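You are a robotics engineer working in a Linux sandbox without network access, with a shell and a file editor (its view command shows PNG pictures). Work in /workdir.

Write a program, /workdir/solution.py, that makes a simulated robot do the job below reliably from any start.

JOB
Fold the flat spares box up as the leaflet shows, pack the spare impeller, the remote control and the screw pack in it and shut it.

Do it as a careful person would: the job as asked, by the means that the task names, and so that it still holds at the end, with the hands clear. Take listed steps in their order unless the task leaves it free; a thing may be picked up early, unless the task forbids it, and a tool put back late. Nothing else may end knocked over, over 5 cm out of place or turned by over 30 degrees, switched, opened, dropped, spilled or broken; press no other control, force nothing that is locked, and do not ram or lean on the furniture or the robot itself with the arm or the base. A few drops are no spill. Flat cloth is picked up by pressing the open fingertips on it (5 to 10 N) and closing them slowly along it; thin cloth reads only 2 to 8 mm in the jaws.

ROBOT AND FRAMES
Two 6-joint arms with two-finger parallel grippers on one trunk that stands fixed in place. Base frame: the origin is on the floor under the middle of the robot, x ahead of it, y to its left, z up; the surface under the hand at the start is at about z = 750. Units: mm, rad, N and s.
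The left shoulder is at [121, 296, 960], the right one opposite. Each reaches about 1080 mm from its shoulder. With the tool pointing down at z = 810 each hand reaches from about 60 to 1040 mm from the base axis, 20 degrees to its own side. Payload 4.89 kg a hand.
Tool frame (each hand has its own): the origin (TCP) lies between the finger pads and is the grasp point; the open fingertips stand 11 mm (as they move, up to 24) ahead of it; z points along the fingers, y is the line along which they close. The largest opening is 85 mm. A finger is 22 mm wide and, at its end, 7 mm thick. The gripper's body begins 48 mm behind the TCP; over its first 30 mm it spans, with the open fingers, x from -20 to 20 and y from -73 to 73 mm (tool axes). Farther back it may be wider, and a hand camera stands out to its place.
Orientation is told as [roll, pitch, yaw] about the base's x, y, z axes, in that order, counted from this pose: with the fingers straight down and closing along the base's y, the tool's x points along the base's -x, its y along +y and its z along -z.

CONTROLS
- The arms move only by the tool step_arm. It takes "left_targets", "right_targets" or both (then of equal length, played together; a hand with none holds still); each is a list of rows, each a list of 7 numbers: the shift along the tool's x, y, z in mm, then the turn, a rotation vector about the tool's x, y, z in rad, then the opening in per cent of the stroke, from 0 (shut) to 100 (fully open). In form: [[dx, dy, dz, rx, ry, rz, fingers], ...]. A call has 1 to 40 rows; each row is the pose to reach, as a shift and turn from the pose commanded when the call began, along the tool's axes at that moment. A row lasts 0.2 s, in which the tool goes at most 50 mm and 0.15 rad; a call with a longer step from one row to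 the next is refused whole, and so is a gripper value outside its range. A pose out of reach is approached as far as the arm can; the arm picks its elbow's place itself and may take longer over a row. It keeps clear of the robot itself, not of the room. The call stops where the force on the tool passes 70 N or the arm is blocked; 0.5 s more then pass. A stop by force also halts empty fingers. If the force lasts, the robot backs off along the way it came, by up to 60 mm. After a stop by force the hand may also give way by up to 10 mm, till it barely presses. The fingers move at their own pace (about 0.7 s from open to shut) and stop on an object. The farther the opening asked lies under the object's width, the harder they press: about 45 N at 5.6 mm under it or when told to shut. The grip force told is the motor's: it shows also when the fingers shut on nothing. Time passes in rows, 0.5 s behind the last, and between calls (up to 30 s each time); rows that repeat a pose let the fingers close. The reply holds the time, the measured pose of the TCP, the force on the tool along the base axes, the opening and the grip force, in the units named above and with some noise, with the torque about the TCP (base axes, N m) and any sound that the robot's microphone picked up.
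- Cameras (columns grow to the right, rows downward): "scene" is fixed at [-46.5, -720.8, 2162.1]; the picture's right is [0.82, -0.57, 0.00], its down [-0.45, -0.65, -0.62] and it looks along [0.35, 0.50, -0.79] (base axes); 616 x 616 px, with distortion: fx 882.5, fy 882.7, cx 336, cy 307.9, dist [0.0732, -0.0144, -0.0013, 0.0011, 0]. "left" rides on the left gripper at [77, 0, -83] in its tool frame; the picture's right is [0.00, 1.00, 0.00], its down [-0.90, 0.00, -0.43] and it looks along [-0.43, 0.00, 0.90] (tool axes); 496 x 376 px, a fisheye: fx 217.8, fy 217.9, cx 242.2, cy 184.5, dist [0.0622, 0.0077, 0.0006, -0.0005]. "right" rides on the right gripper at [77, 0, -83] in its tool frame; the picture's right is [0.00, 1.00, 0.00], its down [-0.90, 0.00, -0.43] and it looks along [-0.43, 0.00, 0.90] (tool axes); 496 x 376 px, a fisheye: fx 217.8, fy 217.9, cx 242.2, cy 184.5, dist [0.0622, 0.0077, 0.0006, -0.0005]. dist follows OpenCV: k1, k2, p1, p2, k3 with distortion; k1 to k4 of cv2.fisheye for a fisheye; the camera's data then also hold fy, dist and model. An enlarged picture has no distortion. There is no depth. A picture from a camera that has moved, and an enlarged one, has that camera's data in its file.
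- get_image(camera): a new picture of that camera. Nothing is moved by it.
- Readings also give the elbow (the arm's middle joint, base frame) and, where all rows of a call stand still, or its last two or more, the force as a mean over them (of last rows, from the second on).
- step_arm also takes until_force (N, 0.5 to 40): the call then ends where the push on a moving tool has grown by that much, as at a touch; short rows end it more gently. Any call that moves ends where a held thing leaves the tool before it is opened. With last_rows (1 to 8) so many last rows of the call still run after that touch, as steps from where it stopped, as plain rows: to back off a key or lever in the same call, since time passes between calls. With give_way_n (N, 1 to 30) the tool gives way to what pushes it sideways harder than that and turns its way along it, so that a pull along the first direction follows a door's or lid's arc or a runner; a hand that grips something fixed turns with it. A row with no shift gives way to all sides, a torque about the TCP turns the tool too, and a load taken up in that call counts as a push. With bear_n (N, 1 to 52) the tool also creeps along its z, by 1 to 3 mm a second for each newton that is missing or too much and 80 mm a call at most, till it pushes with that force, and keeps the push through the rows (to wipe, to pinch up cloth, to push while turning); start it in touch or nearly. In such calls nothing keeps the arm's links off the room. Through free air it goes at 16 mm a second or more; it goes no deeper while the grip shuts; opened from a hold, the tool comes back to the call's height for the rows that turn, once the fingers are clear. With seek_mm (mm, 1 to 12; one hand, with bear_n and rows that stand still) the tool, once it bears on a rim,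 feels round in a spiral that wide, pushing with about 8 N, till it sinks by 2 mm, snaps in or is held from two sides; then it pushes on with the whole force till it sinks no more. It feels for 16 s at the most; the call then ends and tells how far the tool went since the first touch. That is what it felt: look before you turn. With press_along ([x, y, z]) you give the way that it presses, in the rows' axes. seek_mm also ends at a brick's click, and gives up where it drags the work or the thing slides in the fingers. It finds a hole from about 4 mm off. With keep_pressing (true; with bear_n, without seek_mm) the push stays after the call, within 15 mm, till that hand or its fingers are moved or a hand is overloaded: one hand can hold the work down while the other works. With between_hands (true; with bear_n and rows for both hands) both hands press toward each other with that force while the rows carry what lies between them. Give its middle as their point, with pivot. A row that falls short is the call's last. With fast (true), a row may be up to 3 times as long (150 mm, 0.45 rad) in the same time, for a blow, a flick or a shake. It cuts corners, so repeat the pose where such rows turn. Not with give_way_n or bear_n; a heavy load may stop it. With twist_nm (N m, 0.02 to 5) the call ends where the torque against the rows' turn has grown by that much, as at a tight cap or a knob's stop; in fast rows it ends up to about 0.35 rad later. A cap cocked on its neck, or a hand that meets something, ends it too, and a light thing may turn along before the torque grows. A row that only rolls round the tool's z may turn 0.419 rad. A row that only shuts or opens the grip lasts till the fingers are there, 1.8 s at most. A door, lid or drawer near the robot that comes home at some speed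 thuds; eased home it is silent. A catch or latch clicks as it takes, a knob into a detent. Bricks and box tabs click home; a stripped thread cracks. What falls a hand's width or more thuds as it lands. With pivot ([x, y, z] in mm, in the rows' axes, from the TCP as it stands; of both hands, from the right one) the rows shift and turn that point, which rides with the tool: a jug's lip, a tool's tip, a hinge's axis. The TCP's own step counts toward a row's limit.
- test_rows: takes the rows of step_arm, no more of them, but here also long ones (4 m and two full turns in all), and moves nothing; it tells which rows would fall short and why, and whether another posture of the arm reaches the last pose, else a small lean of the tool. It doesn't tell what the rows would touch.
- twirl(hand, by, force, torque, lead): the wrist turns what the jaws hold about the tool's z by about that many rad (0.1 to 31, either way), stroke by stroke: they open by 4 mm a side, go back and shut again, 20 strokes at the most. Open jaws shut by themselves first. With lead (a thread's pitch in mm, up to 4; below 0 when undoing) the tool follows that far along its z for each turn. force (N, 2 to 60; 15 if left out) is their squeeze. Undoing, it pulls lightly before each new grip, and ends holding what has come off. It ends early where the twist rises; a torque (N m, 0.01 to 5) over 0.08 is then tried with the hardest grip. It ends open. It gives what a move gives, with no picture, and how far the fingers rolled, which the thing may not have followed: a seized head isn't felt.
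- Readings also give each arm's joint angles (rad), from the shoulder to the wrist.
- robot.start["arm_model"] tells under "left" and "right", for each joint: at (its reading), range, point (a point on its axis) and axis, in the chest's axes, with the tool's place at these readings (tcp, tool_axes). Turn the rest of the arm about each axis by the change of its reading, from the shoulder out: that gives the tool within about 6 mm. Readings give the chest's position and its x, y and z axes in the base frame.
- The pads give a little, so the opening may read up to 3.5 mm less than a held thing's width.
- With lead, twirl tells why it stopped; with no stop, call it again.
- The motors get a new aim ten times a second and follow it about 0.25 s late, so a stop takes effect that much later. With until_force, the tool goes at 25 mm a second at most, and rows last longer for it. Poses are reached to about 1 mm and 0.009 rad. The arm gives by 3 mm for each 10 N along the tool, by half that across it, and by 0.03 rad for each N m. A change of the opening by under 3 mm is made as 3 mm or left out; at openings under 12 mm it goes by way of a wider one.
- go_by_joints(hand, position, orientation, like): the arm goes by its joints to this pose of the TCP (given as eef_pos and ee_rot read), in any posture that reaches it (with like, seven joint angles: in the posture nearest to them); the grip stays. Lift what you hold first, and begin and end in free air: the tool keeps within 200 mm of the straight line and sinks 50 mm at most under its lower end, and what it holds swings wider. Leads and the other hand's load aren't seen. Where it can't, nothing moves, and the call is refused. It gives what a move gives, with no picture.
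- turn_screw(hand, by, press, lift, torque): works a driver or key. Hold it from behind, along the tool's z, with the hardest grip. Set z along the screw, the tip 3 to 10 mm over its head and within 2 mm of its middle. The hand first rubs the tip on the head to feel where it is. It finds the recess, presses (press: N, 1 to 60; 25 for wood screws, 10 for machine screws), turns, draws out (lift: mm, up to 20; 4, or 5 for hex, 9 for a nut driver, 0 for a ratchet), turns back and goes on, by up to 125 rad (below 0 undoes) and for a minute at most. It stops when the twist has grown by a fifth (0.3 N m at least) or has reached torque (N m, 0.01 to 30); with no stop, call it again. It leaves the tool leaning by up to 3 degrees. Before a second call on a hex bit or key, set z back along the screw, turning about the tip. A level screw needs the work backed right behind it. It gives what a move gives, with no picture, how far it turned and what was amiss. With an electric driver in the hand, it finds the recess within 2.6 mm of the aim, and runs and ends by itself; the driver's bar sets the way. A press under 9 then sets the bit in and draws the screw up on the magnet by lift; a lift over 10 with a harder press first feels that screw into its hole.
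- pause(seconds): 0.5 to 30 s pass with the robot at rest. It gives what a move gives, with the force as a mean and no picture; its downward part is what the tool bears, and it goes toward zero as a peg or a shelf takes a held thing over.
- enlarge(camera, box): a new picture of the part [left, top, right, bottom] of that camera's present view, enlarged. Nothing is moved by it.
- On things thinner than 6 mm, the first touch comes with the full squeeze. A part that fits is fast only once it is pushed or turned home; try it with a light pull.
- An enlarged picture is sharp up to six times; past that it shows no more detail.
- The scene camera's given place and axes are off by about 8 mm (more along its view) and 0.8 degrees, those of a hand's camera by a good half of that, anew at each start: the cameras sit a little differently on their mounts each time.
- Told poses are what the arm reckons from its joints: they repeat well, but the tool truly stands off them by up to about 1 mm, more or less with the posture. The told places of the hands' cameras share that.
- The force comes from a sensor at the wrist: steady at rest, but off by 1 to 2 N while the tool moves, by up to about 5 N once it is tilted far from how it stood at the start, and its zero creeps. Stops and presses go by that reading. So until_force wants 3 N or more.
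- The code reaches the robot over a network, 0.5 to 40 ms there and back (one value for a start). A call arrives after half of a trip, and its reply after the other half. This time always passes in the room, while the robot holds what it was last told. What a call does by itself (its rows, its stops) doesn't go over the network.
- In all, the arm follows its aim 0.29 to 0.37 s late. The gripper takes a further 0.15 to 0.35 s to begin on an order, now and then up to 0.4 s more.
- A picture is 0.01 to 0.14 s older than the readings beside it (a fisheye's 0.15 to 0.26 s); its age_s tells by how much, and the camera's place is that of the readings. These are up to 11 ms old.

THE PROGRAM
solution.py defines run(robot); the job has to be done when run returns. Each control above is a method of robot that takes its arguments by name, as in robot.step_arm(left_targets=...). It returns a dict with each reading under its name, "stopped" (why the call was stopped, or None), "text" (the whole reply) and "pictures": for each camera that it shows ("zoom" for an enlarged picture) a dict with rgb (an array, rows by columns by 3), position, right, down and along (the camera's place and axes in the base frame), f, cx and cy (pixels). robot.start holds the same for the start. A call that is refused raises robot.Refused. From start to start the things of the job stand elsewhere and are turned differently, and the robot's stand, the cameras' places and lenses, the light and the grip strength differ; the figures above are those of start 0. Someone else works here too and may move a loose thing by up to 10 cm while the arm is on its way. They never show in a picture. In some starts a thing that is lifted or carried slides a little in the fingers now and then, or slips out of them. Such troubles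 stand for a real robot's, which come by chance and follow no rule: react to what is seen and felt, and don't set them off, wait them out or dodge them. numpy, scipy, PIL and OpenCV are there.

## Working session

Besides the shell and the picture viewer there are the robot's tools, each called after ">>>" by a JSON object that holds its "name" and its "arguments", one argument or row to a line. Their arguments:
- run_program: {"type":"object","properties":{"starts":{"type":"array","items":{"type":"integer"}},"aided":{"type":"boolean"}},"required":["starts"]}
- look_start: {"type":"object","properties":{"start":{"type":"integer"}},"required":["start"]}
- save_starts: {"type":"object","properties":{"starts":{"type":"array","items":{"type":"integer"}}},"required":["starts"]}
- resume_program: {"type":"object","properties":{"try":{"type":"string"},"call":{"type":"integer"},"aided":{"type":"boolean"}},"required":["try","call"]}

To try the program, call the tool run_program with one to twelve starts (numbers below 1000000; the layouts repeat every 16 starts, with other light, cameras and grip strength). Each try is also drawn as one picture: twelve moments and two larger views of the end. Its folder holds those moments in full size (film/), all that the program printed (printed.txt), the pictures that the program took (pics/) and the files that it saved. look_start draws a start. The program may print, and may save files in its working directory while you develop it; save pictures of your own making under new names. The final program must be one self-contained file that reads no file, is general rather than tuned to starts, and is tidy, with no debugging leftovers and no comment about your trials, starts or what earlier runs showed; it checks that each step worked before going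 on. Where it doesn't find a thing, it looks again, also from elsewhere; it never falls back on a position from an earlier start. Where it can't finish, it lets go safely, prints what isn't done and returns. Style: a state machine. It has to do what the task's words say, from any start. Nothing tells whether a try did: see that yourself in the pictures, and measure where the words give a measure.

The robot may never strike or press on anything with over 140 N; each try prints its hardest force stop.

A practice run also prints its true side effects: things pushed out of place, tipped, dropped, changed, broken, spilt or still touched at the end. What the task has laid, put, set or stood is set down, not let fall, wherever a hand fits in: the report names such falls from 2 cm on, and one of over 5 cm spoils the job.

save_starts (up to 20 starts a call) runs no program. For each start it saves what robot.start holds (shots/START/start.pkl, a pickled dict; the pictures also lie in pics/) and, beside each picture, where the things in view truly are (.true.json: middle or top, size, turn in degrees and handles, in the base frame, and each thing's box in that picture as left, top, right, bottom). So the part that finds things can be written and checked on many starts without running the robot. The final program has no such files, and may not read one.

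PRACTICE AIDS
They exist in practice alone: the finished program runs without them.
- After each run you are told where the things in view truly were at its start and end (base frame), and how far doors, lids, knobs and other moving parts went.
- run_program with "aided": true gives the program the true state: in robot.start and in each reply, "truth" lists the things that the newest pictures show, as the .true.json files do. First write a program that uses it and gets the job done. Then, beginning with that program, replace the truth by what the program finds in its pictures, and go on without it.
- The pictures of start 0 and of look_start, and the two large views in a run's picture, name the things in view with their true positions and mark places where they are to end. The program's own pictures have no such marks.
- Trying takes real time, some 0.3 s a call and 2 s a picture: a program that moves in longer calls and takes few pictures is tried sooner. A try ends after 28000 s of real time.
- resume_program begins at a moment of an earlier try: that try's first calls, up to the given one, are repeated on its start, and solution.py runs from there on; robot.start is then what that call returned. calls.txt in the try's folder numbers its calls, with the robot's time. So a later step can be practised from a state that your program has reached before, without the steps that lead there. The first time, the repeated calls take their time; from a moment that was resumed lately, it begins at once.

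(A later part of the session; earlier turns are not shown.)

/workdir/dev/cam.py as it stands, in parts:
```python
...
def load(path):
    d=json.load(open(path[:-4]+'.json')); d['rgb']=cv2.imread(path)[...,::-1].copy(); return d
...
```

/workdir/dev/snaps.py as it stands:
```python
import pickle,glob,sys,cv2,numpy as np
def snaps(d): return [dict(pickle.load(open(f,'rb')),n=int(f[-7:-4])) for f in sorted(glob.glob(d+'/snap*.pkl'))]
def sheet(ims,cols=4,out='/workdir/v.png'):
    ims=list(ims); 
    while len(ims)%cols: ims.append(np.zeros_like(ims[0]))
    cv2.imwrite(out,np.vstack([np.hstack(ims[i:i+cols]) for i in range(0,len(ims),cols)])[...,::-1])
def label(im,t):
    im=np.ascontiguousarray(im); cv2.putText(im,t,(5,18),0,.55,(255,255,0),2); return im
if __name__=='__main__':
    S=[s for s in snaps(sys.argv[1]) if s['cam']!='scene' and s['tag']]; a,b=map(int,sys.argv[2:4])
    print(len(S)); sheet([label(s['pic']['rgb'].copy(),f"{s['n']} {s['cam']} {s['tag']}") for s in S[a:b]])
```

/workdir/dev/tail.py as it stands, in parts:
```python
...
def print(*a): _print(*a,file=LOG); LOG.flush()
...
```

```bash
cd /workdir && cat dev/tv.py; cat dev/t3.py; python3 - <<'E'
import pickle,glob
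for run in ('044_start11','047_start10'):
    for f in sorted(glob.glob(f'runs/{run}/snap*.pkl')):
        s=pickle.load(open(f,'rb')); t=s['truth'].get('spare impeller')
        n=int(f[-7:-4])
        if n>=44 and t: print(run,n,s['cam'],s['pic']['position'].round(0) if hasattr(s['pic']['position'],'round') else s['pic']['position'],t['centre'],t['yaw'],t.get('size'),t.get('tilt'))
E
```

```text
import sys,time; sys.path.insert(0,'/workdir/dev')
from snaps import *
np.set_printoptions(precision=2,suppress=True,linewidth=170)
import glob
exec(''.join(open(f).read() for f in sorted(glob.glob('/workdir/src/[ab]_*.py'))))
def tbox(T):
    b=T['flat spares box']; return Box(*b['centre'][:2],b['yaw']%360,{n:(t['now'] if abs(t['now'])>.7 else 0) for n,t in T.items() if 'now' in t})
def draw(v,box,tag=''):
    o=Outline(v,box,2); im=cv2.resize(v.data['rgb'],None,fx=2,fy=2,interpolation=cv2.INTER_CUBIC)
    c=np.concatenate(box.pieces())
    for p,f,cl in zip(o.expected(c),o.found,o.clear): cv2.circle(im,tuple(np.int32(np.round(p*2+.5))),1,(255,255,0) if f else (255,0,0) if cl else (0,0,255),-1)
    return label(im,tag)
exec(open('/workdir/dev/tv.py').read())
import json
_bm=best_match; SC=[]
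def best_match(*a):
    r=_bm(*a); SC.append(r[1]); return r
for s in range(16):
    d=pickle.load(open(f'shots/{s}/start.pkl','rb')); T={}
    for c in ('scene','left','right'):
        for t in json.load(open(f'shots/{s}/pics/000_{c}.true.json'))['things']: T[t['name']]=t
    M={'left':np.zeros(6),'right':np.zeros(6)}
    V=[View(d['pictures'][c],M[c]) for c in M]
    b=search_box(V,Box(650,50,0),range(0,360,4),300); b,ag=fit_box(V,b,list(M.values()),(12,8,4,2,2))
    r=Room(V,b); out=[]; t0=time.time()
    for sp,off in zip(SPARES,(12,0,90)):
        for v in V:
            p=find_spare(v,sp,r.top); t=T[sp.name]
            out.append(f'{SC[-1]:.2f}'+('' if p is None else '(%d,%d,%d)'%(*(p[:2]-t['centre'][:2]),(p[2]-t['yaw']-off+sp.symmetry/2)%sp.symmetry-sp.symmetry/2)))
        out.append('|')
    print(s,r.near,r.wall,r.right,r.far,r.row_end.min(),*out,f'{time.time()-t0:.1f}s')
044_start11 44 right [ 632. -463. 1057.] [993.0, 388.0, 760.0] -90.0 [102.0, 103.0, 20.0] 0
044_start11 45 right [ 632. -464. 1057.] [993.0, 388.0, 760.0] -90.0 [102.0, 103.0, 20.0] 0
044_start11 46 right [ 632. -464. 1057.] [993.0, 388.0, 760.0] -90.0 [102.0, 103.0, 20.0] 0
044_start11 47 right [ 631. -465. 1057.] [993.0, 388.0, 760.0] -90.0 [102.0, 103.0, 20.0] 0
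044_start11 48 right [ 594. -368. 1117.] [993.0, 388.0, 760.0] -90.0 [102.0, 103.0, 20.0] 0
044_start11 49 right [ 595. -369. 1118.] [993.0, 388.0, 760.0] -90.0 [102.0, 103.0, 20.0] 0
044_start11 50 left [ 614. -108. 1036.] [993.0, 388.0, 760.0] -90.0 [102.0, 103.0, 20.0] 0
044_start11 51 left [ 658.  282. 1041.] [993.0, 388.0, 760.0] -90.0 [102.0, 103.0, 20.0] 0
044_start11 52 left [ 739.  342. 1041.] [993.0, 388.0, 760.0] -90.0 [102.0, 103.0, 20.0] 0
044_start11 53 left [905. 357. 889.] [993.0, 388.0, 760.0] -90.0 [102.0, 103.0, 20.0] 0
044_start11 54 left [ 613. -107. 1036.] [993.0, 388.0, 760.0] -80.0 [102.0, 103.0, 20.0] 0
044_start11 55 left [ 657.  282. 1042.] [993.0, 388.0, 760.0] -80.0 [102.0, 103.0, 20.0] 0
044_start11 56 left [ 737.  342. 1042.] [993.0, 388.0, 760.0] -80.0 [102.0, 103.0, 20.0] 0
044_start11 57 left [910. 344. 890.] [1072.0, 440.0, 760.0] -81.0 [102.0, 103.0, 20.0] 0
044_start11 58 left [971. 385. 860.] [1072.0, 440.0, 760.0] -81.0 [102.0, 103.0, 20.0] 0
044_start11 59 left [ 612. -108. 1035.] [1070.0, 440.0, 760.0] -74.0 [102.0, 103.0, 20.0] 0
044_start11 60 left [ 658.  283. 1041.] [1070.0, 440.0, 760.0] -74.0 [102.0, 103.0, 20.0] 0
044_start11 61 left [ 738.  343. 1042.] [1070.0, 440.0, 760.0] -74.0 [102.0, 103.0, 20.0] 0
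044_start11 62 left [ 498.  323. 1041.] [1070.0, 440.0, 760.0] -74.0 [102.0, 103.0, 20.0] 0
044_start11 63 left [ 717.   52. 1042.] [1070.0, 440.0, 760.0] -74.0 [102.0, 103.0, 20.0] 0
044_start11 64 left [975. 374. 860.] [1070.0, 440.0, 760.0] -74.0 [102.0, 103.0, 20.0] 0
044_start11 65 left [ 613. -108. 1038.] [1080.0, 431.0, 760.0] -56.0 [102.0, 103.0, 20.0] 0
044_start11 66 left [ 659.  282. 1044.] [1080.0, 431.0, 760.0] -56.0 [102.0, 103.0, 20.0] 0
044_start11 67 left [ 738.  342. 1044.] [1080.0, 431.0, 760.0] -56.0 [102.0, 103.0, 20.0] 0
044_start11 68 left [ 498.  322. 1045.] [1080.0, 431.0, 760.0] -56.0 [102.0, 103.0, 20.0] 0
044_start11 69 left [ 718.   53. 1044.] [1080.0, 431.0, 760.0] -56.0 [102.0, 103.0, 20.0] 0
044_start11 70 left [ 458.   52. 1045.] [1080.0, 431.0, 760.0] -56.0 [102.0, 103.0, 20.0] 0
044_start11 71 left [ 439. -208. 1046.] [1080.0, 431.0, 760.0] -56.0 [102.0, 103.0, 20.0] 0
044_start11 72 left [ 612. -109. 1035.] [1080.0, 431.0, 760.0] -56.0 [102.0, 103.0, 20.0] 0
044_start11 73 left [ 657.  282. 1041.] [1080.0, 431.0, 760.0] -56.0 [102.0, 103.0, 20.0] 0
044_start11 74 left [ 736.  342. 1041.] [1080.0, 431.0, 760.0] -56.0 [102.0, 103.0, 20.0] 0
044_start11 75 left [ 497.  322. 1041.] [1080.0, 431.0, 760.0] -56.0 [102.0, 103.0, 20.0] 0
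044_start11 76 left [ 717.   52. 1042.] [1080.0, 431.0, 760.0] -56.0 [102.0, 103.0, 20.0] 0
044_start11 77 left [ 458.   53. 1041.] [1080.0, 431.0, 760.0] -56.0 [102.0, 103.0, 20.0] 0
044_start11 78 left [ 437. -207. 1041.] [1080.0, 431.0, 760.0] -56.0 [102.0, 103.0, 20.0] 0
044_start11 79 left [ 612. -110. 1035.] [1080.0, 431.0, 760.0] -56.0 [102.0, 103.0, 20.0] 0
044_start11 80 left [ 659.  280. 1040.] [1080.0, 431.0, 760.0] -56.0 [102.0, 103.0, 20.0] 0
044_start11 81 left [ 739.  340. 1040.] [1080.0, 431.0, 760.0] -56.0 [102.0, 103.0, 20.0] 0
044_start11 82 left [ 499.  321. 1041.] [1080.0, 431.0, 760.0] -56.0 [102.0, 103.0, 20.0] 0
044_start11 83 left [ 718.   51. 1041.] [1080.0, 431.0, 760.0] -56.0 [102.0, 103.0, 20.0] 0
044_start11 84 left [ 459.   52. 1042.] [1080.0, 431.0, 760.0] -56.0 [102.0, 103.0, 20.0] 0
044_start11 85 left [ 438. -208. 1042.] [1080.0, 431.0, 760.0] -56.0 [102.0, 103.0, 20.0] 0
044_start11 86 left [ 613. -108. 1036.] [1080.0, 431.0, 760.0] -56.0 [102.0, 103.0, 20.0] 0
044_start11 87 left [ 658.  281. 1042.] [1080.0, 431.0, 760.0] -56.0 [102.0, 103.0, 20.0] 0
044_start11 88 left [ 737.  342. 1042.] [1080.0, 431.0, 760.0] -56.0 [102.0, 103.0, 20.0] 0
044_start11 89 left [ 497.  321. 1041.] [1080.0, 431.0, 760.0] -56.0 [102.0, 103.0, 20.0] 0
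044_start11 90 left [ 718.   52. 1042.] [1080.0, 431.0, 760.0] -56.0 [102.0, 103.0, 20.0] 0
044_start11 91 left [ 458.   51. 1042.] [1080.0, 431.0, 760.0] -56.0 [102.0, 103.0, 20.0] 0
044_start11 92 left [ 438. -209. 1042.] [1080.0, 431.0, 760.0] -56.0 [102.0, 103.0, 20.0] 0
044_start11 93 left [ 613. -108. 1036.] [1080.0, 431.0, 760.0] -56.0 [102.0, 103.0, 20.0] 0
044_start11 94 left [ 660.  280. 1042.] [1080.0, 431.0, 760.0] -56.0 [102.0, 103.0, 20.0] 0
044_start11 95 left [ 741.  341. 1042.] [1080.0, 431.0, 760.0] -56.0 [102.0, 103.0, 20.0] 0
044_start11 96 left [ 501.  322. 1042.] [1080.0, 431.0, 760.0] -56.0 [102.0, 103.0, 20.0] 0
044_start11 97 left [ 719.   51. 1042.] [1080.0, 431.0, 760.0] -56.0 [102.0, 103.0, 20.0] 0
044_start11 98 left [ 459.   52. 1043.] [1080.0, 431.0, 760.0] -56.0 [102.0, 103.0, 20.0] 0
044_start11 99 left [ 438. -208. 1042.] [1080.0, 431.0, 760.0] -56.0 [102.0, 103.0, 20.0] 0
044_start11 100 left [ 612. -108. 1035.] [1080.0, 431.0, 760.0] -56.0 [102.0, 103.0, 20.0] 0
044_start11 101 left [ 659.  281. 1041.] [1080.0, 431.0, 760.0] -56.0 [102.0, 103.0, 20.0] 0
044_start11 102 left [ 740.  341. 1041.] [1080.0, 431.0, 760.0] -56.0 [102.0, 103.0, 20.0] 0
044_start11 103 left [ 499.  322. 1041.] [1080.0, 431.0, 760.0] -56.0 [102.0, 103.0, 20.0] 0
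044_start11 104 left [ 718.   51. 1041.] [1080.0, 431.0, 760.0] -56.0 [102.0, 103.0, 20.0] 0
044_start11 105 left [ 459.   52. 1041.] [1080.0, 431.0, 760.0] -56.0 [102.0, 103.0, 20.0] 0
044_start11 106 left [ 438. -208. 1042.] [1080.0, 431.0, 760.0] -56.0 [102.0, 103.0, 20.0] 0
044_start11 107 left [ 613. -109. 1035.] [1080.0, 431.0, 760.0] -56.0 [102.0, 103.0, 20.0] 0
044_start11 108 left [ 660.  281. 1042.] [1080.0, 431.0, 760.0] -56.0 [102.0, 103.0, 20.0] 0
044_start11 109 left [ 741.  341. 1042.] [1080.0, 431.0, 760.0] -56.0 [102.0, 103.0, 20.0] 0
044_start11 110 left [ 500.  322. 1042.] [1080.0, 431.0, 760.0] -56.0 [102.0, 103.0, 20.0] 0
044_start11 111 left [ 719.   51. 1042.] [1080.0, 431.0, 760.0] -56.0 [102.0, 103.0, 20.0] 0
044_start11 112 left [ 459.   52. 1042.] [1080.0, 431.0, 760.0] -56.0 [102.0, 103.0, 20.0] 0
044_start11 113 left [ 438. -207. 1043.] [1080.0, 431.0, 760.0] -56.0 [102.0, 103.0, 20.0] 0
044_start11 114 left [ 613. -109. 1035.] [1080.0, 431.0, 760.0] -56.0 [102.0, 103.0, 20.0] 0
044_start11 115 left [ 657.  281. 1041.] [1080.0, 431.0, 760.0] -56.0 [102.0, 103.0, 20.0] 0
044_start11 116 left [ 737.  341. 1042.] [1080.0, 431.0, 760.0] -56.0 [102.0, 103.0, 20.0] 0
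044_start11 117 left [ 498.  321. 1041.] [1080.0, 431.0, 760.0] -56.0 [102.0, 103.0, 20.0] 0
044_start11 118 left [ 718.   51. 1041.] [1080.0, 431.0, 760.0] -56.0 [102.0, 103.0, 20.0] 0
044_start11 119 left [ 458.   51. 1042.] [1080.0, 431.0, 760.0] -56.0 [102.0, 103.0, 20.0] 0
044_start11 120 left [ 438. -208. 1041.] [1080.0, 431.0, 760.0] -56.0 [102.0, 103.0, 20.0] 0
044_start11 121 left [ 542.  229. 1126.] [1080.0, 431.0, 760.0] -56.0 [102.0, 103.0, 20.0] 0
044_start11 122 right [ 544. -330. 1128.] [1080.0, 431.0, 760.0] -56.0 [102.0, 103.0, 20.0] 0
044_start11 123 left [ 613. -108. 1036.] [1080.0, 431.0, 760.0] -56.0 [102.0, 103.0, 20.0] 0
044_start11 124 left [ 658.  281. 1041.] [1080.0, 431.0, 760.0] -56.0 [102.0, 103.0, 20.0] 0
044_start11 125 left [ 737.  341. 1041.] [1080.0, 431.0, 760.0] -56.0 [102.0, 103.0, 20.0] 0
044_start11 126 left [ 498.  321. 1042.] [1080.0, 431.0, 760.0] -56.0 [102.0, 103.0, 20.0] 0
044_start11 127 left [ 717.   52. 1042.] [1080.0, 431.0, 760.0] -56.0 [102.0, 103.0, 20.0] 0
044_start11 128 left [ 458.   52. 1042.] [1080.0, 431.0, 760.0] -56.0 [102.0, 103.0, 20.0] 0
044_start11 129 left [ 438. -208. 1042.] [1080.0, 431.0, 760.0] -56.0 [102.0, 103.0, 20.0] 0
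044_start11 130 left [ 612. -109. 1036.] [1080.0, 431.0, 760.0] -56.0 [102.0, 103.0, 20.0] 0
044_start11 131 left [ 659.  280. 1042.] [1080.0, 431.0, 760.0] -56.0 [102.0, 103.0, 20.0] 0
044_start11 132 left [ 739.  340. 1042.] [1080.0, 431.0, 760.0] -56.0 [102.0, 103.0, 20.0] 0
044_start11 133 left [ 499.  321. 1042.] [1080.0, 431.0, 760.0] -56.0 [102.0, 103.0, 20.0] 0
044_start11 134 left [ 718.   50. 1042.] [1080.0, 431.0, 760.0] -56.0 [102.0, 103.0, 20.0] 0
044_start11 135 left [ 458.   51. 1042.] [1080.0, 431.0, 760.0] -56.0 [102.0, 103.0, 20.0] 0
044_start11 136 left [ 439. -208. 1041.] [1080.0, 431.0, 760.0] -56.0 [102.0, 103.0, 20.0] 0
044_start11 137 left [ 612. -109. 1036.] [1080.0, 431.0, 760.0] -56.0 [102.0, 103.0, 20.0] 0
044_start11 138 left [ 657.  282. 1042.] [1080.0, 431.0, 760.0] -56.0 [102.0, 103.0, 20.0] 0
044_start11 139 left [ 737.  342. 1043.] [1080.0, 431.0, 760.0] -56.0 [102.0, 103.0, 20.0] 0
044_start11 140 left [ 497.  322. 1043.] [1080.0, 431.0, 760.0] -56.0 [102.0, 103.0, 20.0] 0
044_start11 141 left [ 717.   52. 1042.] [1080.0, 431.0, 760.0] -56.0 [102.0, 103.0, 20.0] 0
044_start11 142 left [ 457.   52. 1042.] [1080.0, 431.0, 760.0] -56.0 [102.0, 103.0, 20.0] 0
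044_start11 143 left [ 437. -208. 1042.] [1080.0, 431.0, 760.0] -56.0 [102.0, 103.0, 20.0] 0
044_start11 144 left [ 613. -108. 1036.] [1080.0, 431.0, 760.0] -56.0 [102.0, 103.0, 20.0] 0
044_start11 145 left [ 658.  282. 1042.] [1080.0, 431.0, 760.0] -56.0 [102.0, 103.0, 20.0] 0
044_start11 146 left [ 738.  342. 1042.] [1080.0, 431.0, 760.0] -56.0 [102.0, 103.0, 20.0] 0
044_start11 147 left [ 498.  322. 1041.] [1080.0, 431.0, 760.0] -56.0 [102.0, 103.0, 20.0] 0
044_start11 148 left [ 718.   52. 1042.] [1080.0, 431.0, 760.0] -56.0 [102.0, 103.0, 20.0] 0
044_start11 149 left [ 458.   52. 1042.] [1080.0, 431.0, 760.0] -56.0 [102.0, 103.0, 20.0] 0
044_start11 150 left [ 438. -208. 1042.] [1080.0, 431.0, 760.0] -56.0 [102.0, 103.0, 20.0] 0
044_start11 151 left [ 612. -108. 1036.] [1080.0, 431.0, 760.0] -56.0 [102.0, 103.0, 20.0] 0
044_start11 152 left [ 658.  281. 1042.] [1080.0, 431.0, 760.0] -56.0 [102.0, 103.0, 20.0] 0
044_start11 153 left [ 738.  341. 1042.] [1080.0, 431.0, 760.0] -56.0 [102.0, 103.0, 20.0] 0
044_start11 154 left [ 498.  321. 1042.] [1080.0, 431.0, 760.0] -56.0 [102.0, 103.0, 20.0] 0
044_start11 155 left [ 717.   52. 1042.] [1080.0, 431.0, 760.0] -56.0 [102.0, 103.0, 20.0] 0
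044_start11 156 left [ 458.   52. 1042.] [1080.0, 431.0, 760.0] -56.0 [102.0, 103.0, 20.0] 0
044_start11 157 left [ 438. -208. 1042.] [1080.0, 431.0, 760.0] -56.0 [102.0, 103.0, 20.0] 0
044_start11 158 left [ 612. -108. 1036.] [1080.0, 431.0, 760.0] -56.0 [102.0, 103.0, 20.0] 0
044_start11 159 left [ 658.  280. 1043.] [1080.0, 431.0, 760.0] -56.0 [102.0, 103.0, 20.0] 0
044_start11 160 left [ 737.  341. 1042.] [1080.0, 431.0, 760.0] -56.0 [102.0, 103.0, 20.0] 0
044_start11 161 left [ 497.  320. 1042.] [1080.0, 431.0, 760.0] -56.0 [102.0, 103.0, 20.0] 0
044_start11 162 left [ 717.   52. 1042.] [1080.0, 431.0, 760.0] -56.0 [102.0, 103.0, 20.0] 0
044_start11 163 left [ 457.   52. 1042.] [1080.0, 431.0, 760.0] -56.0 [102.0, 103.0, 20.0] 0
044_start11 164 left [ 438. -208. 1042.] [1080.0, 431.0, 760.0] -56.0 [102.0, 103.0, 20.0] 0
044_start11 165 left [ 613. -109. 1036.] [1080.0, 431.0, 760.0] -56.0 [102.0, 103.0, 20.0] 0
044_start11 166 left [ 657.  281. 1041.] [1080.0, 431.0, 760.0] -56.0 [102.0, 103.0, 20.0] 0
044_start11 167 left [ 737.  341. 1040.] [1080.0, 431.0, 760.0] -56.0 [102.0, 103.0, 20.0] 0
044_start11 168 left [ 498.  321. 1040.] [1080.0, 431.0, 760.0] -56.0 [102.0, 103.0, 20.0] 0
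044_start11 169 left [ 718.   52. 1041.] [1080.0, 431.0, 760.0] -56.0 [102.0, 103.0, 20.0] 0
044_start11 170 left [ 458.   52. 1042.] [1080.0, 431.0, 760.0] -56.0 [102.0, 103.0, 20.0] 0
044_start11 171 left [ 437. -208. 1042.] [1080.0, 431.0, 760.0] -56.0 [102.0, 103.0, 20.0] 0
044_start11 172 left [ 613. -109. 1035.] [1080.0, 431.0, 760.0] -56.0 [102.0, 103.0, 20.0] 0
044_start11 173 left [ 658.  281. 1042.] [1080.0, 431.0, 760.0] -56.0 [102.0, 103.0, 20.0] 0
044_start11 174 left [ 738.  341. 1042.] [1080.0, 431.0, 760.0] -56.0 [102.0, 103.0, 20.0] 0
044_start11 175 left [ 498.  321. 1042.] [1080.0, 431.0, 760.0] -56.0 [102.0, 103.0, 20.0] 0
044_start11 176 left [ 719.   51. 1042.] [1080.0, 431.0, 760.0] -56.0 [102.0, 103.0, 20.0] 0
044_start11 177 left [ 459.   50. 1042.] [1080.0, 431.0, 760.0] -56.0 [102.0, 103.0, 20.0] 0
044_start11 178 left [ 439. -209. 1042.] [1080.0, 431.0, 760.0] -56.0 [102.0, 103.0, 20.0] 0
044_start11 179 left [ 613. -108. 1036.] [1080.0, 431.0, 760.0] -56.0 [102.0, 103.0, 20.0] 0
044_start11 180 left [ 659.  281. 1041.] [1080.0, 431.0, 760.0] -56.0 [102.0, 103.0, 20.0] 0
044_start11 181 left [ 740.  341. 1041.] [1080.0, 431.0, 760.0] -56.0 [102.0, 103.0, 20.0] 0
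044_start11 182 left [ 499.  322. 1040.] [1080.0, 431.0, 760.0] -56.0 [102.0, 103.0, 20.0] 0
044_start11 183 left [ 719.   52. 1042.] [1080.0, 431.0, 760.0] -56.0 [102.0, 103.0, 20.0] 0
044_start11 184 left [ 458.   52. 1041.] [1080.0, 431.0, 760.0] -56.0 [102.0, 103.0, 20.0] 0
044_start11 185 left [ 438. -207. 1043.] [1080.0, 431.0, 760.0] -56.0 [102.0, 103.0, 20.0] 0
044_start11 186 left [ 612. -110. 1036.] [1080.0, 431.0, 760.0] -56.0 [102.0, 103.0, 20.0] 0
044_start11 187 left [ 656.  281. 1041.] [1080.0, 431.0, 760.0] -56.0 [102.0, 103.0, 20.0] 0
< truncated lines 176-207 >
...6.   54. 1041.] [1089.0, 424.0, 760.0] -54.0 [102.0, 103.0, 20.0] 0
044_start11 220 left [ 457.   54. 1040.] [1089.0, 424.0, 760.0] -54.0 [102.0, 103.0, 20.0] 0
044_start11 221 left [ 435. -206. 1041.] [1089.0, 424.0, 760.0] -54.0 [102.0, 103.0, 20.0] 0
044_start11 222 left [ 613. -108. 1036.] [1089.0, 424.0, 760.0] -54.0 [102.0, 103.0, 20.0] 0
044_start11 223 left [ 657.  282. 1041.] [1089.0, 424.0, 760.0] -54.0 [102.0, 103.0, 20.0] 0
044_start11 224 left [ 737.  342. 1041.] [1089.0, 424.0, 760.0] -54.0 [102.0, 103.0, 20.0] 0
044_start11 225 left [ 497.  321. 1041.] [1089.0, 424.0, 760.0] -54.0 [102.0, 103.0, 20.0] 0
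044_start11 226 left [ 718.   53. 1042.] [1089.0, 424.0, 760.0] -54.0 [102.0, 103.0, 20.0] 0
044_start11 227 left [ 458.   52. 1042.] [1089.0, 424.0, 760.0] -54.0 [102.0, 103.0, 20.0] 0
044_start11 228 left [ 439. -208. 1042.] [1089.0, 424.0, 760.0] -54.0 [102.0, 103.0, 20.0] 0
044_start11 229 left [ 612. -108. 1036.] [1089.0, 424.0, 760.0] -54.0 [102.0, 103.0, 20.0] 0
044_start11 230 left [ 656.  283. 1042.] [1089.0, 424.0, 760.0] -54.0 [102.0, 103.0, 20.0] 0
044_start11 231 left [ 736.  343. 1042.] [1089.0, 424.0, 760.0] -54.0 [102.0, 103.0, 20.0] 0
044_start11 232 left [ 497.  322. 1042.] [1089.0, 424.0, 760.0] -54.0 [102.0, 103.0, 20.0] 0
044_start11 233 left [ 717.   52. 1042.] [1089.0, 424.0, 760.0] -54.0 [102.0, 103.0, 20.0] 0
044_start11 234 left [ 457.   52. 1043.] [1089.0, 424.0, 760.0] -54.0 [102.0, 103.0, 20.0] 0
044_start11 235 left [ 438. -208. 1042.] [1089.0, 424.0, 760.0] -54.0 [102.0, 103.0, 20.0] 0
044_start11 236 left [ 613. -108. 1036.] [1089.0, 424.0, 760.0] -54.0 [102.0, 103.0, 20.0] 0
044_start11 237 left [ 658.  282. 1043.] [1089.0, 424.0, 760.0] -54.0 [102.0, 103.0, 20.0] 0
044_start11 238 left [ 737.  342. 1043.] [1089.0, 424.0, 760.0] -54.0 [102.0, 103.0, 20.0] 0
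044_start11 239 left [ 498.  322. 1043.] [1089.0, 424.0, 760.0] -54.0 [102.0, 103.0, 20.0] 0
044_start11 240 left [ 718.   52. 1044.] [1089.0, 424.0, 760.0] -54.0 [102.0, 103.0, 20.0] 0
044_start11 241 left [ 458.   52. 1043.] [1089.0, 424.0, 760.0] -54.0 [102.0, 103.0, 20.0] 0
044_start11 242 left [ 438. -208. 1042.] [1089.0, 424.0, 760.0] -54.0 [102.0, 103.0, 20.0] 0
044_start11 243 left [ 613. -108. 1036.] [1089.0, 424.0, 760.0] -54.0 [102.0, 103.0, 20.0] 0
044_start11 244 left [ 656.  282. 1040.] [1089.0, 424.0, 760.0] -54.0 [102.0, 103.0, 20.0] 0
044_start11 245 left [ 736.  342. 1042.] [1089.0, 424.0, 760.0] -54.0 [102.0, 103.0, 20.0] 0
044_start11 246 left [ 496.  322. 1041.] [1089.0, 424.0, 760.0] -54.0 [102.0, 103.0, 20.0] 0
044_start11 247 left [ 717.   52. 1042.] [1089.0, 424.0, 760.0] -54.0 [102.0, 103.0, 20.0] 0
044_start11 248 left [ 457.   51. 1041.] [1089.0, 424.0, 760.0] -54.0 [102.0, 103.0, 20.0] 0
044_start11 249 left [ 438. -208. 1042.] [1089.0, 424.0, 760.0] -54.0 [102.0, 103.0, 20.0] 0
044_start11 250 left [ 612. -109. 1036.] [1089.0, 424.0, 760.0] -54.0 [102.0, 103.0, 20.0] 0
044_start11 251 left [ 658.  280. 1043.] [1089.0, 424.0, 760.0] -54.0 [102.0, 103.0, 20.0] 0
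044_start11 252 left [ 738.  340. 1043.] [1089.0, 424.0, 760.0] -54.0 [102.0, 103.0, 20.0] 0
044_start11 253 left [ 498.  321. 1043.] [1089.0, 424.0, 760.0] -54.0 [102.0, 103.0, 20.0] 0
044_start11 254 left [ 718.   51. 1042.] [1089.0, 424.0, 760.0] -54.0 [102.0, 103.0, 20.0] 0
044_start11 255 left [ 458.   50. 1043.] [1089.0, 424.0, 760.0] -54.0 [102.0, 103.0, 20.0] 0
044_start11 256 left [ 438. -210. 1042.] [1089.0, 424.0, 760.0] -54.0 [102.0, 103.0, 20.0] 0
044_start11 257 left [ 613. -108. 1036.] [1089.0, 424.0, 760.0] -54.0 [102.0, 103.0, 20.0] 0
044_start11 258 left [ 659.  282. 1042.] [1089.0, 424.0, 760.0] -54.0 [102.0, 103.0, 20.0] 0
044_start11 259 left [ 739.  342. 1042.] [1089.0, 424.0, 760.0] -54.0 [102.0, 103.0, 20.0] 0
044_start11 260 left [ 499.  322. 1042.] [1089.0, 424.0, 760.0] -54.0 [102.0, 103.0, 20.0] 0
044_start11 261 left [ 718.   52. 1042.] [1089.0, 424.0, 760.0] -54.0 [102.0, 103.0, 20.0] 0
044_start11 262 left [ 459.   53. 1042.] [1089.0, 424.0, 760.0] -54.0 [102.0, 103.0, 20.0] 0
044_start11 263 left [ 438. -208. 1042.] [1089.0, 424.0, 760.0] -54.0 [102.0, 103.0, 20.0] 0
044_start11 264 left [ 613. -108. 1036.] [1089.0, 424.0, 760.0] -54.0 [102.0, 103.0, 20.0] 0
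044_start11 265 left [ 658.  282. 1043.] [1089.0, 424.0, 760.0] -54.0 [102.0, 103.0, 20.0] 0
044_start11 266 left [ 737.  343. 1042.] [1089.0, 424.0, 760.0] -54.0 [102.0, 103.0, 20.0] 0
044_start11 267 left [ 498.  322. 1042.] [1089.0, 424.0, 760.0] -54.0 [102.0, 103.0, 20.0] 0
044_start11 268 left [ 717.   52. 1042.] [1089.0, 424.0, 760.0] -54.0 [102.0, 103.0, 20.0] 0
044_start11 269 left [ 458.   52. 1042.] [1089.0, 424.0, 760.0] -54.0 [102.0, 103.0, 20.0] 0
044_start11 270 left [ 438. -208. 1042.] [1089.0, 424.0, 760.0] -54.0 [102.0, 103.0, 20.0] 0
044_start11 271 left [ 613. -108. 1036.] [1089.0, 424.0, 760.0] -54.0 [102.0, 103.0, 20.0] 0
044_start11 272 left [ 658.  282. 1043.] [1089.0, 424.0, 760.0] -54.0 [102.0, 103.0, 20.0] 0
044_start11 273 left [ 737.  342. 1043.] [1089.0, 424.0, 760.0] -54.0 [102.0, 103.0, 20.0] 0
044_start11 274 left [ 498.  322. 1042.] [1089.0, 424.0, 760.0] -54.0 [102.0, 103.0, 20.0] 0
044_start11 275 left [ 718.   52. 1042.] [1089.0, 424.0, 760.0] -54.0 [102.0, 103.0, 20.0] 0
044_start11 276 left [ 458.   52. 1042.] [1089.0, 424.0, 760.0] -54.0 [102.0, 103.0, 20.0] 0
044_start11 277 left [ 438. -208. 1042.] [1089.0, 424.0, 760.0] -54.0 [102.0, 103.0, 20.0] 0
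044_start11 278 left [ 542.  231. 1125.] [1089.0, 424.0, 760.0] -54.0 [102.0, 103.0, 20.0] 0
044_start11 279 right [ 544. -331. 1128.] [1089.0, 424.0, 760.0] -54.0 [102.0, 103.0, 20.0] 0
044_start11 280 left [ 613. -108. 1036.] [1089.0, 424.0, 760.0] -54.0 [102.0, 103.0, 20.0] 0
044_start11 281 left [ 658.  282. 1041.] [1089.0, 424.0, 760.0] -54.0 [102.0, 103.0, 20.0] 0
044_start11 282 left [ 738.  342. 1041.] [1089.0, 424.0, 760.0] -54.0 [102.0, 103.0, 20.0] 0
044_start11 283 left [ 498.  322. 1041.] [1089.0, 424.0, 760.0] -54.0 [102.0, 103.0, 20.0] 0
044_start11 284 left [ 718.   51. 1042.] [1089.0, 424.0, 760.0] -54.0 [102.0, 103.0, 20.0] 0
044_start11 285 left [ 458.   52. 1042.] [1089.0, 424.0, 760.0] -54.0 [102.0, 103.0, 20.0] 0
044_start11 286 left [ 438. -208. 1042.] [1089.0, 424.0, 760.0] -54.0 [102.0, 103.0, 20.0] 0
044_start11 287 left [ 612. -108. 1036.] [1089.0, 424.0, 760.0] -54.0 [102.0, 103.0, 20.0] 0
044_start11 288 left [ 658.  282. 1042.] [1089.0, 424.0, 760.0] -54.0 [102.0, 103.0, 20.0] 0
044_start11 289 left [ 738.  342. 1042.] [1089.0, 424.0, 760.0] -54.0 [102.0, 103.0, 20.0] 0
044_start11 290 left [ 498.  322. 1042.] [1089.0, 424.0, 760.0] -54.0 [102.0, 103.0, 20.0] 0
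044_start11 291 left [ 718.   52. 1042.] [1089.0, 424.0, 760.0] -54.0 [102.0, 103.0, 20.0] 0
044_start11 292 left [ 458.   52. 1042.] [1089.0, 424.0, 760.0] -54.0 [102.0, 103.0, 20.0] 0
044_start11 293 left [ 438. -208. 1042.] [1089.0, 424.0, 760.0] -54.0 [102.0, 103.0, 20.0] 0
044_start11 294 left [ 612. -108. 1036.] [1089.0, 424.0, 760.0] -54.0 [102.0, 103.0, 20.0] 0
044_start11 295 left [ 658.  282. 1042.] [1089.0, 424.0, 760.0] -54.0 [102.0, 103.0, 20.0] 0
044_start11 296 left [ 737.  342. 1043.] [1089.0, 424.0, 760.0] -54.0 [102.0, 103.0, 20.0] 0
044_start11 297 left [ 498.  322. 1042.] [1089.0, 424.0, 760.0] -54.0 [102.0, 103.0, 20.0] 0
044_start11 298 left [ 718.   52. 1042.] [1089.0, 424.0, 760.0] -54.0 [102.0, 103.0, 20.0] 0
044_start11 299 left [ 458.   52. 1042.] [1089.0, 424.0, 760.0] -54.0 [102.0, 103.0, 20.0] 0
044_start11 300 left [ 438. -208. 1042.] [1089.0, 424.0, 760.0] -54.0 [102.0, 103.0, 20.0] 0
044_start11 301 left [ 613. -109. 1037.] [1089.0, 424.0, 760.0] -54.0 [102.0, 103.0, 20.0] 0
044_start11 302 left [ 658.  281. 1043.] [1089.0, 424.0, 760.0] -54.0 [102.0, 103.0, 20.0] 0
044_start11 303 left [ 738.  341. 1044.] [1089.0, 424.0, 760.0] -54.0 [102.0, 103.0, 20.0] 0
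044_start11 304 left [ 498.  321. 1043.] [1089.0, 424.0, 760.0] -54.0 [102.0, 103.0, 20.0] 0
044_start11 305 left [ 717.   52. 1044.] [1089.0, 424.0, 760.0] -54.0 [102.0, 103.0, 20.0] 0
044_start11 306 left [ 458.   51. 1042.] [1089.0, 424.0, 760.0] -54.0 [102.0, 103.0, 20.0] 0
044_start11 307 left [ 437. -209. 1041.] [1089.0, 424.0, 760.0] -54.0 [102.0, 103.0, 20.0] 0
044_start11 308 left [ 613. -109. 1036.] [1089.0, 424.0, 760.0] -54.0 [102.0, 103.0, 20.0] 0
044_start11 309 left [ 658.  282. 1042.] [1089.0, 424.0, 760.0] -54.0 [102.0, 103.0, 20.0] 0
044_start11 310 left [ 739.  342. 1042.] [1089.0, 424.0, 760.0] -54.0 [102.0, 103.0, 20.0] 0
044_start11 311 left [ 499.  322. 1042.] [1089.0, 424.0, 760.0] -54.0 [102.0, 103.0, 20.0] 0
044_start11 312 left [ 718.   52. 1042.] [1089.0, 424.0, 760.0] -54.0 [102.0, 103.0, 20.0] 0
044_start11 313 left [ 459.   52. 1042.] [1089.0, 424.0, 760.0] -54.0 [102.0, 103.0, 20.0] 0
044_start11 314 left [ 438. -207. 1042.] [1089.0, 424.0, 760.0] -54.0 [102.0, 103.0, 20.0] 0
044_start11 315 left [ 612. -109. 1036.] [1089.0, 424.0, 760.0] -54.0 [102.0, 103.0, 20.0] 0
044_start11 316 left [ 656.  282. 1041.] [1089.0, 424.0, 760.0] -54.0 [102.0, 103.0, 20.0] 0
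044_start11 317 left [ 735.  342. 1041.] [1089.0, 424.0, 760.0] -54.0 [102.0, 103.0, 20.0] 0
044_start11 318 left [ 496.  321. 1041.] [1089.0, 424.0, 760.0] -54.0 [102.0, 103.0, 20.0] 0
044_start11 319 left [ 716.   52. 1041.] [1089.0, 424.0, 760.0] -54.0 [102.0, 103.0, 20.0] 0
044_start11 320 left [ 456.   51. 1042.] [1089.0, 424.0, 760.0] -54.0 [102.0, 103.0, 20.0] 0
044_start11 321 left [ 437. -209. 1042.] [1089.0, 424.0, 760.0] -54.0 [102.0, 103.0, 20.0] 0
044_start11 322 left [ 614. -109. 1037.] [1089.0, 424.0, 760.0] -54.0 [102.0, 103.0, 20.0] 0
044_start11 323 left [ 660.  281. 1044.] [1089.0, 424.0, 760.0] -54.0 [102.0, 103.0, 20.0] 0
044_start11 324 left [ 739.  341. 1044.] [1089.0, 424.0, 760.0] -54.0 [102.0, 103.0, 20.0] 0
044_start11 325 left [ 500.  321. 1044.] [1089.0, 424.0, 760.0] -54.0 [102.0, 103.0, 20.0] 0
044_start11 326 left [ 719.   50. 1043.] [1089.0, 424.0, 760.0] -54.0 [102.0, 103.0, 20.0] 0
044_start11 327 left [ 459.   52. 1043.] [1089.0, 424.0, 760.0] -54.0 [102.0, 103.0, 20.0] 0
044_start11 328 left [ 438. -209. 1043.] [1089.0, 424.0, 760.0] -54.0 [102.0, 103.0, 20.0] 0
044_start11 329 left [ 613. -108. 1036.] [1089.0, 424.0, 760.0] -54.0 [102.0, 103.0, 20.0] 0
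044_start11 330 left [ 659.  281. 1042.] [1089.0, 424.0, 760.0] -54.0 [102.0, 103.0, 20.0] 0
044_start11 331 left [ 738.  341. 1043.] [1089.0, 424.0, 760.0] -54.0 [102.0, 103.0, 20.0] 0
044_start11 332 left [ 499.  322. 1043.] [1089.0, 424.0, 760.0] -54.0 [102.0, 103.0, 20.0] 0
044_start11 333 left [ 719.   51. 1043.] [1089.0, 424.0, 760.0] -54.0 [102.0, 103.0, 20.0] 0
044_start11 334 left [ 459.   52. 1042.] [1089.0, 424.0, 760.0] -54.0 [102.0, 103.0, 20.0] 0
044_start11 335 left [ 438. -209. 1040.] [1089.0, 424.0, 760.0] -54.0 [102.0, 103.0, 20.0] 0
044_start11 336 left [ 613. -108. 1037.] [1089.0, 424.0, 760.0] -54.0 [102.0, 103.0, 20.0] 0
044_start11 337 left [ 660.  281. 1042.] [1089.0, 424.0, 760.0] -54.0 [102.0, 103.0, 20.0] 0
044_start11 338 left [ 740.  340. 1042.] [1089.0, 424.0, 760.0] -54.0 [102.0, 103.0, 20.0] 0
044_start11 339 left [ 500.  322. 1041.] [1089.0, 424.0, 760.0] -54.0 [102.0, 103.0, 20.0] 0
044_start11 340 left [ 719.   51. 1042.] [1089.0, 424.0, 760.0] -54.0 [102.0, 103.0, 20.0] 0
044_start11 341 left [ 459.   52. 1042.] [1089.0, 424.0, 760.0] -54.0 [102.0, 103.0, 20.0] 0
044_start11 342 left [ 438. -208. 1043.] [1089.0, 424.0, 760.0] -54.0 [102.0, 103.0, 20.0] 0
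044_start11 343 left [ 612. -109. 1035.] [1089.0, 424.0, 760.0] -54.0 [102.0, 103.0, 20.0] 0
044_start11 344 left [ 658.  280. 1041.] [1089.0, 424.0, 760.0] -54.0 [102.0, 103.0, 20.0] 0
044_start11 345 left [ 738.  341. 1041.] [1089.0, 424.0, 760.0] -54.0 [102.0, 103.0, 20.0] 0
044_start11 346 left [ 498.  321. 1041.] [1089.0, 424.0, 760.0] -54.0 [102.0, 103.0, 20.0] 0
044_start11 347 left [ 718.   52. 1042.] [1089.0, 424.0, 760.0] -54.0 [102.0, 103.0, 20.0] 0
044_start11 348 left [ 458.   52. 1041.] [1089.0, 424.0, 760.0] -54.0 [102.0, 103.0, 20.0] 0
044_start11 349 left [ 438. -209. 1042.] [1089.0, 424.0, 760.0] -54.0 [102.0, 103.0, 20.0] 0
044_start11 350 left [ 612. -108. 1036.] [1089.0, 424.0, 760.0] -54.0 [102.0, 103.0, 20.0] 0
044_start11 351 left [ 657.  283. 1042.] [1089.0, 424.0, 760.0] -54.0 [102.0, 103.0, 20.0] 0
044_start11 352 left [ 737.  343. 1042.] [1089.0, 424.0, 760.0] -54.0 [102.0, 103.0, 20.0] 0
044_start11 353 left [ 497.  322. 1041.] [1089.0, 424.0, 760.0] -54.0 [102.0, 103.0, 20.0] 0
044_start11 354 left [ 717.   53. 1042.] [1089.0, 424.0, 760.0] -54.0 [102.0, 103.0, 20.0] 0
047_start10 44 right [ 588. -374. 1118.] [949.0, 273.0, 760.0] -12.0 [102.0, 103.0, 20.0] 0
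047_start10 45 right [ 588. -374. 1118.] [949.0, 273.0, 760.0] -12.0 [102.0, 103.0, 20.0] 0
047_start10 46 left [ 598. -111. 1036.] [949.0, 273.0, 760.0] -12.0 [102.0, 103.0, 20.0] 0
047_start10 47 left [ 658.  282. 1042.] [949.0, 273.0, 760.0] -12.0 [102.0, 103.0, 20.0] 0
047_start10 48 left [875. 312. 909.] [949.0, 273.0, 760.0] -12.0 [102.0, 103.0, 20.0] 0
047_start10 49 left [ 543.  230. 1127.] [948.0, 272.0, 760.0] -12.0 [102.0, 103.0, 20.0] 0
047_start10 50 right [ 543. -330. 1127.] [948.0, 272.0, 760.0] -12.0 [102.0, 103.0, 20.0] 0
047_start10 51 left [ 599. -112. 1038.] [948.0, 272.0, 760.0] -12.0 [102.0, 103.0, 20.0] 0
047_start10 52 left [ 657.  282. 1043.] [948.0, 272.0, 760.0] -12.0 [102.0, 103.0, 20.0] 0
047_start10 53 left [874. 314. 909.] [948.0, 272.0, 760.0] -12.0 [102.0, 103.0, 20.0] 0
047_start10 54 left [ 599. -110. 1036.] [678.0, -110.0, 763.0] 27.0 [102.0, 103.0, 20.0] 0
047_start10 55 left [ 599. -110. 1036.] [678.0, -110.0, 763.0] 27.0 [102.0, 103.0, 20.0] 0
047_start10 56 left [ 657.  284. 1040.] [678.0, -110.0, 763.0] 27.0 [102.0, 103.0, 20.0] 0
047_start10 57 left [799. 314. 915.] [678.0, -110.0, 763.0] 27.0 [102.0, 103.0, 20.0] 0
047_start10 58 left [ 543.  230. 1126.] [678.0, -110.0, 763.0] 27.0 [102.0, 103.0, 20.0] 0
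047_start10 59 right [ 543. -330. 1127.] [678.0, -110.0, 763.0] 27.0 [102.0, 103.0, 20.0] 0
047_start10 60 left [ 599. -112. 1036.] [678.0, -110.0, 763.0] 27.0 [102.0, 103.0, 20.0] 0
047_start10 61 left [ 658.  282. 1042.] [678.0, -110.0, 763.0] 27.0 [102.0, 103.0, 20.0] 0
047_start10 62 left [801. 312. 918.] [678.0, -110.0, 763.0] 27.0 [102.0, 103.0, 20.0] 0
047_start10 63 left [ 598. -112. 1036.] [678.0, -110.0, 763.0] 27.0 [102.0, 103.0, 20.0] 0
047_start10 64 left [ 599. -113. 1036.] [678.0, -110.0, 763.0] 27.0 [102.0, 103.0, 20.0] 0
047_start10 65 left [ 656.  282. 1045.] [678.0, -110.0, 763.0] 27.0 [102.0, 103.0, 20.0] 0
047_start10 66 left [709. 208. 920.] [678.0, -110.0, 763.0] 27.0 [102.0, 103.0, 20.0] 0
047_start10 67 left [ 599. -113. 1036.] [678.0, -110.0, 763.0] 27.0 [102.0, 103.0, 20.0] 0
047_start10 68 right [ 599. -292. 1138.] [678.0, -110.0, 763.0] 27.0 [102.0, 103.0, 20.0] 0
047_start10 69 right [ 598. -292. 1137.] [678.0, -109.0, 763.0] 27.0 [102.0, 103.0, 20.0] 0
```

```bash
cd /workdir && python3 - <<'E'
import json,glob
for k in range(16):
    for f in sorted(glob.glob(f'shots/{k}/pics/*scene*.true.json')):
        d=json.load(open(f))
        d=d if isinstance(d,list) else d.get('things',d)
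        print(k,[(t['name'][:6],t.get('size'),t['centre'],t['yaw']) for t in d if t['name'] in('spare impeller','remote control','screw pack')])
E
```

```text
0 [('spare ', [102.0, 103.0, 20.0], [717.0, 354.0, 760.0], 172.0), ('remote', [36.0, 80.0, 17.0], [781.0, 533.0, 758.0], 59.0), ('screw ', [55.0, 38.0, 20.0], [572.0, 396.0, 760.0], -139.0)]
1 [('spare ', [102.0, 103.0, 20.0], [832.0, 288.0, 760.0], 40.0), ('remote', [36.0, 80.0, 17.0], [722.0, 115.0, 758.0], -94.0), ('screw ', [55.0, 38.0, 20.0], [656.0, 328.0, 760.0], 76.0)]
2 [('spare ', [102.0, 103.0, 20.0], [626.0, 356.0, 760.0], 143.0), ('remote', [36.0, 80.0, 17.0], [637.0, 214.0, 758.0], 163.0), ('screw ', [55.0, 38.0, 20.0], [753.0, 363.0, 760.0], -90.0)]
3 [('spare ', [102.0, 103.0, 20.0], [980.0, 269.0, 760.0], -56.0), ('remote', [36.0, 80.0, 17.0], [641.0, 405.0, 758.0], -117.0), ('screw ', [55.0, 38.0, 20.0], [742.0, 425.0, 760.0], 108.0)]
4 [('spare ', [102.0, 103.0, 20.0], [956.0, 331.0, 760.0], 149.0), ('remote', [36.0, 80.0, 17.0], [562.0, 385.0, 758.0], -38.0), ('screw ', [55.0, 38.0, 20.0], [745.0, 326.0, 760.0], -77.0)]
5 [('spare ', [102.0, 103.0, 20.0], [858.0, 407.0, 760.0], -49.0), ('remote', [36.0, 80.0, 17.0], [712.0, 534.0, 758.0], -99.0), ('screw ', [55.0, 38.0, 20.0], [677.0, 426.0, 760.0], 160.0)]
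6 [('spare ', [102.0, 103.0, 20.0], [856.0, 301.0, 760.0], -105.0), ('remote', [36.0, 80.0, 17.0], [728.0, 378.0, 758.0], -124.0), ('screw ', [55.0, 38.0, 20.0], [578.0, 325.0, 760.0], -166.0)]
7 [('spare ', [102.0, 103.0, 20.0], [733.0, 246.0, 760.0], 130.0), ('remote', [36.0, 80.0, 17.0], [613.0, 237.0, 758.0], 2.0), ('screw ', [55.0, 38.0, 20.0], [630.0, 454.0, 760.0], -16.0)]
8 [('spare ', [102.0, 103.0, 20.0], [747.0, 454.0, 760.0], -11.0), ('remote', [36.0, 80.0, 17.0], [887.0, 292.0, 758.0], 176.0), ('screw ', [55.0, 38.0, 20.0], [772.0, 323.0, 760.0], 51.0)]
9 [('spare ', [102.0, 103.0, 20.0], [963.0, 375.0, 760.0], 120.0), ('remote', [36.0, 80.0, 17.0], [704.0, 430.0, 758.0], 40.0), ('screw ', [55.0, 38.0, 20.0], [992.0, 215.0, 760.0], 162.0)]
10 [('spare ', [102.0, 103.0, 20.0], [949.0, 273.0, 760.0], -12.0), ('remote', [36.0, 80.0, 17.0], [833.0, 383.0, 758.0], 155.0), ('screw ', [55.0, 38.0, 20.0], [711.0, 285.0, 760.0], -92.0)]
11 [('spare ', [102.0, 103.0, 20.0], [993.0, 388.0, 760.0], -90.0), ('remote', [36.0, 80.0, 17.0], [828.0, 405.0, 758.0], -61.0), ('screw ', [55.0, 38.0, 20.0], [748.0, 423.0, 760.0], 88.0)]
12 [('spare ', [102.0, 103.0, 20.0], [870.0, 381.0, 760.0], -134.0), ('remote', [36.0, 80.0, 17.0], [653.0, 388.0, 758.0], -5.0), ('screw ', [55.0, 38.0, 20.0], [747.0, 459.0, 760.0], -8.0)]
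13 [('spare ', [102.0, 103.0, 20.0], [833.0, 272.0, 760.0], -56.0), ('remote', [36.0, 80.0, 17.0], [679.0, 456.0, 758.0], -7.0), ('screw ', [55.0, 38.0, 20.0], [710.0, 286.0, 760.0], 72.0)]
14 [('spare ', [102.0, 103.0, 20.0], [872.0, 394.0, 760.0], -166.0), ('remote', [36.0, 80.0, 17.0], [647.0, 287.0, 758.0], -173.0), ('screw ', [55.0, 38.0, 20.0], [784.0, 235.0, 760.0], -6.0)]
15 [('spare ', [102.0, 103.0, 20.0], [935.0, 407.0, 760.0], 98.0), ('remote', [36.0, 80.0, 17.0], [647.0, 400.0, 758.0], -175.0), ('screw ', [55.0, 38.0, 20.0], [741.0, 401.0, 760.0], -88.0)]
```

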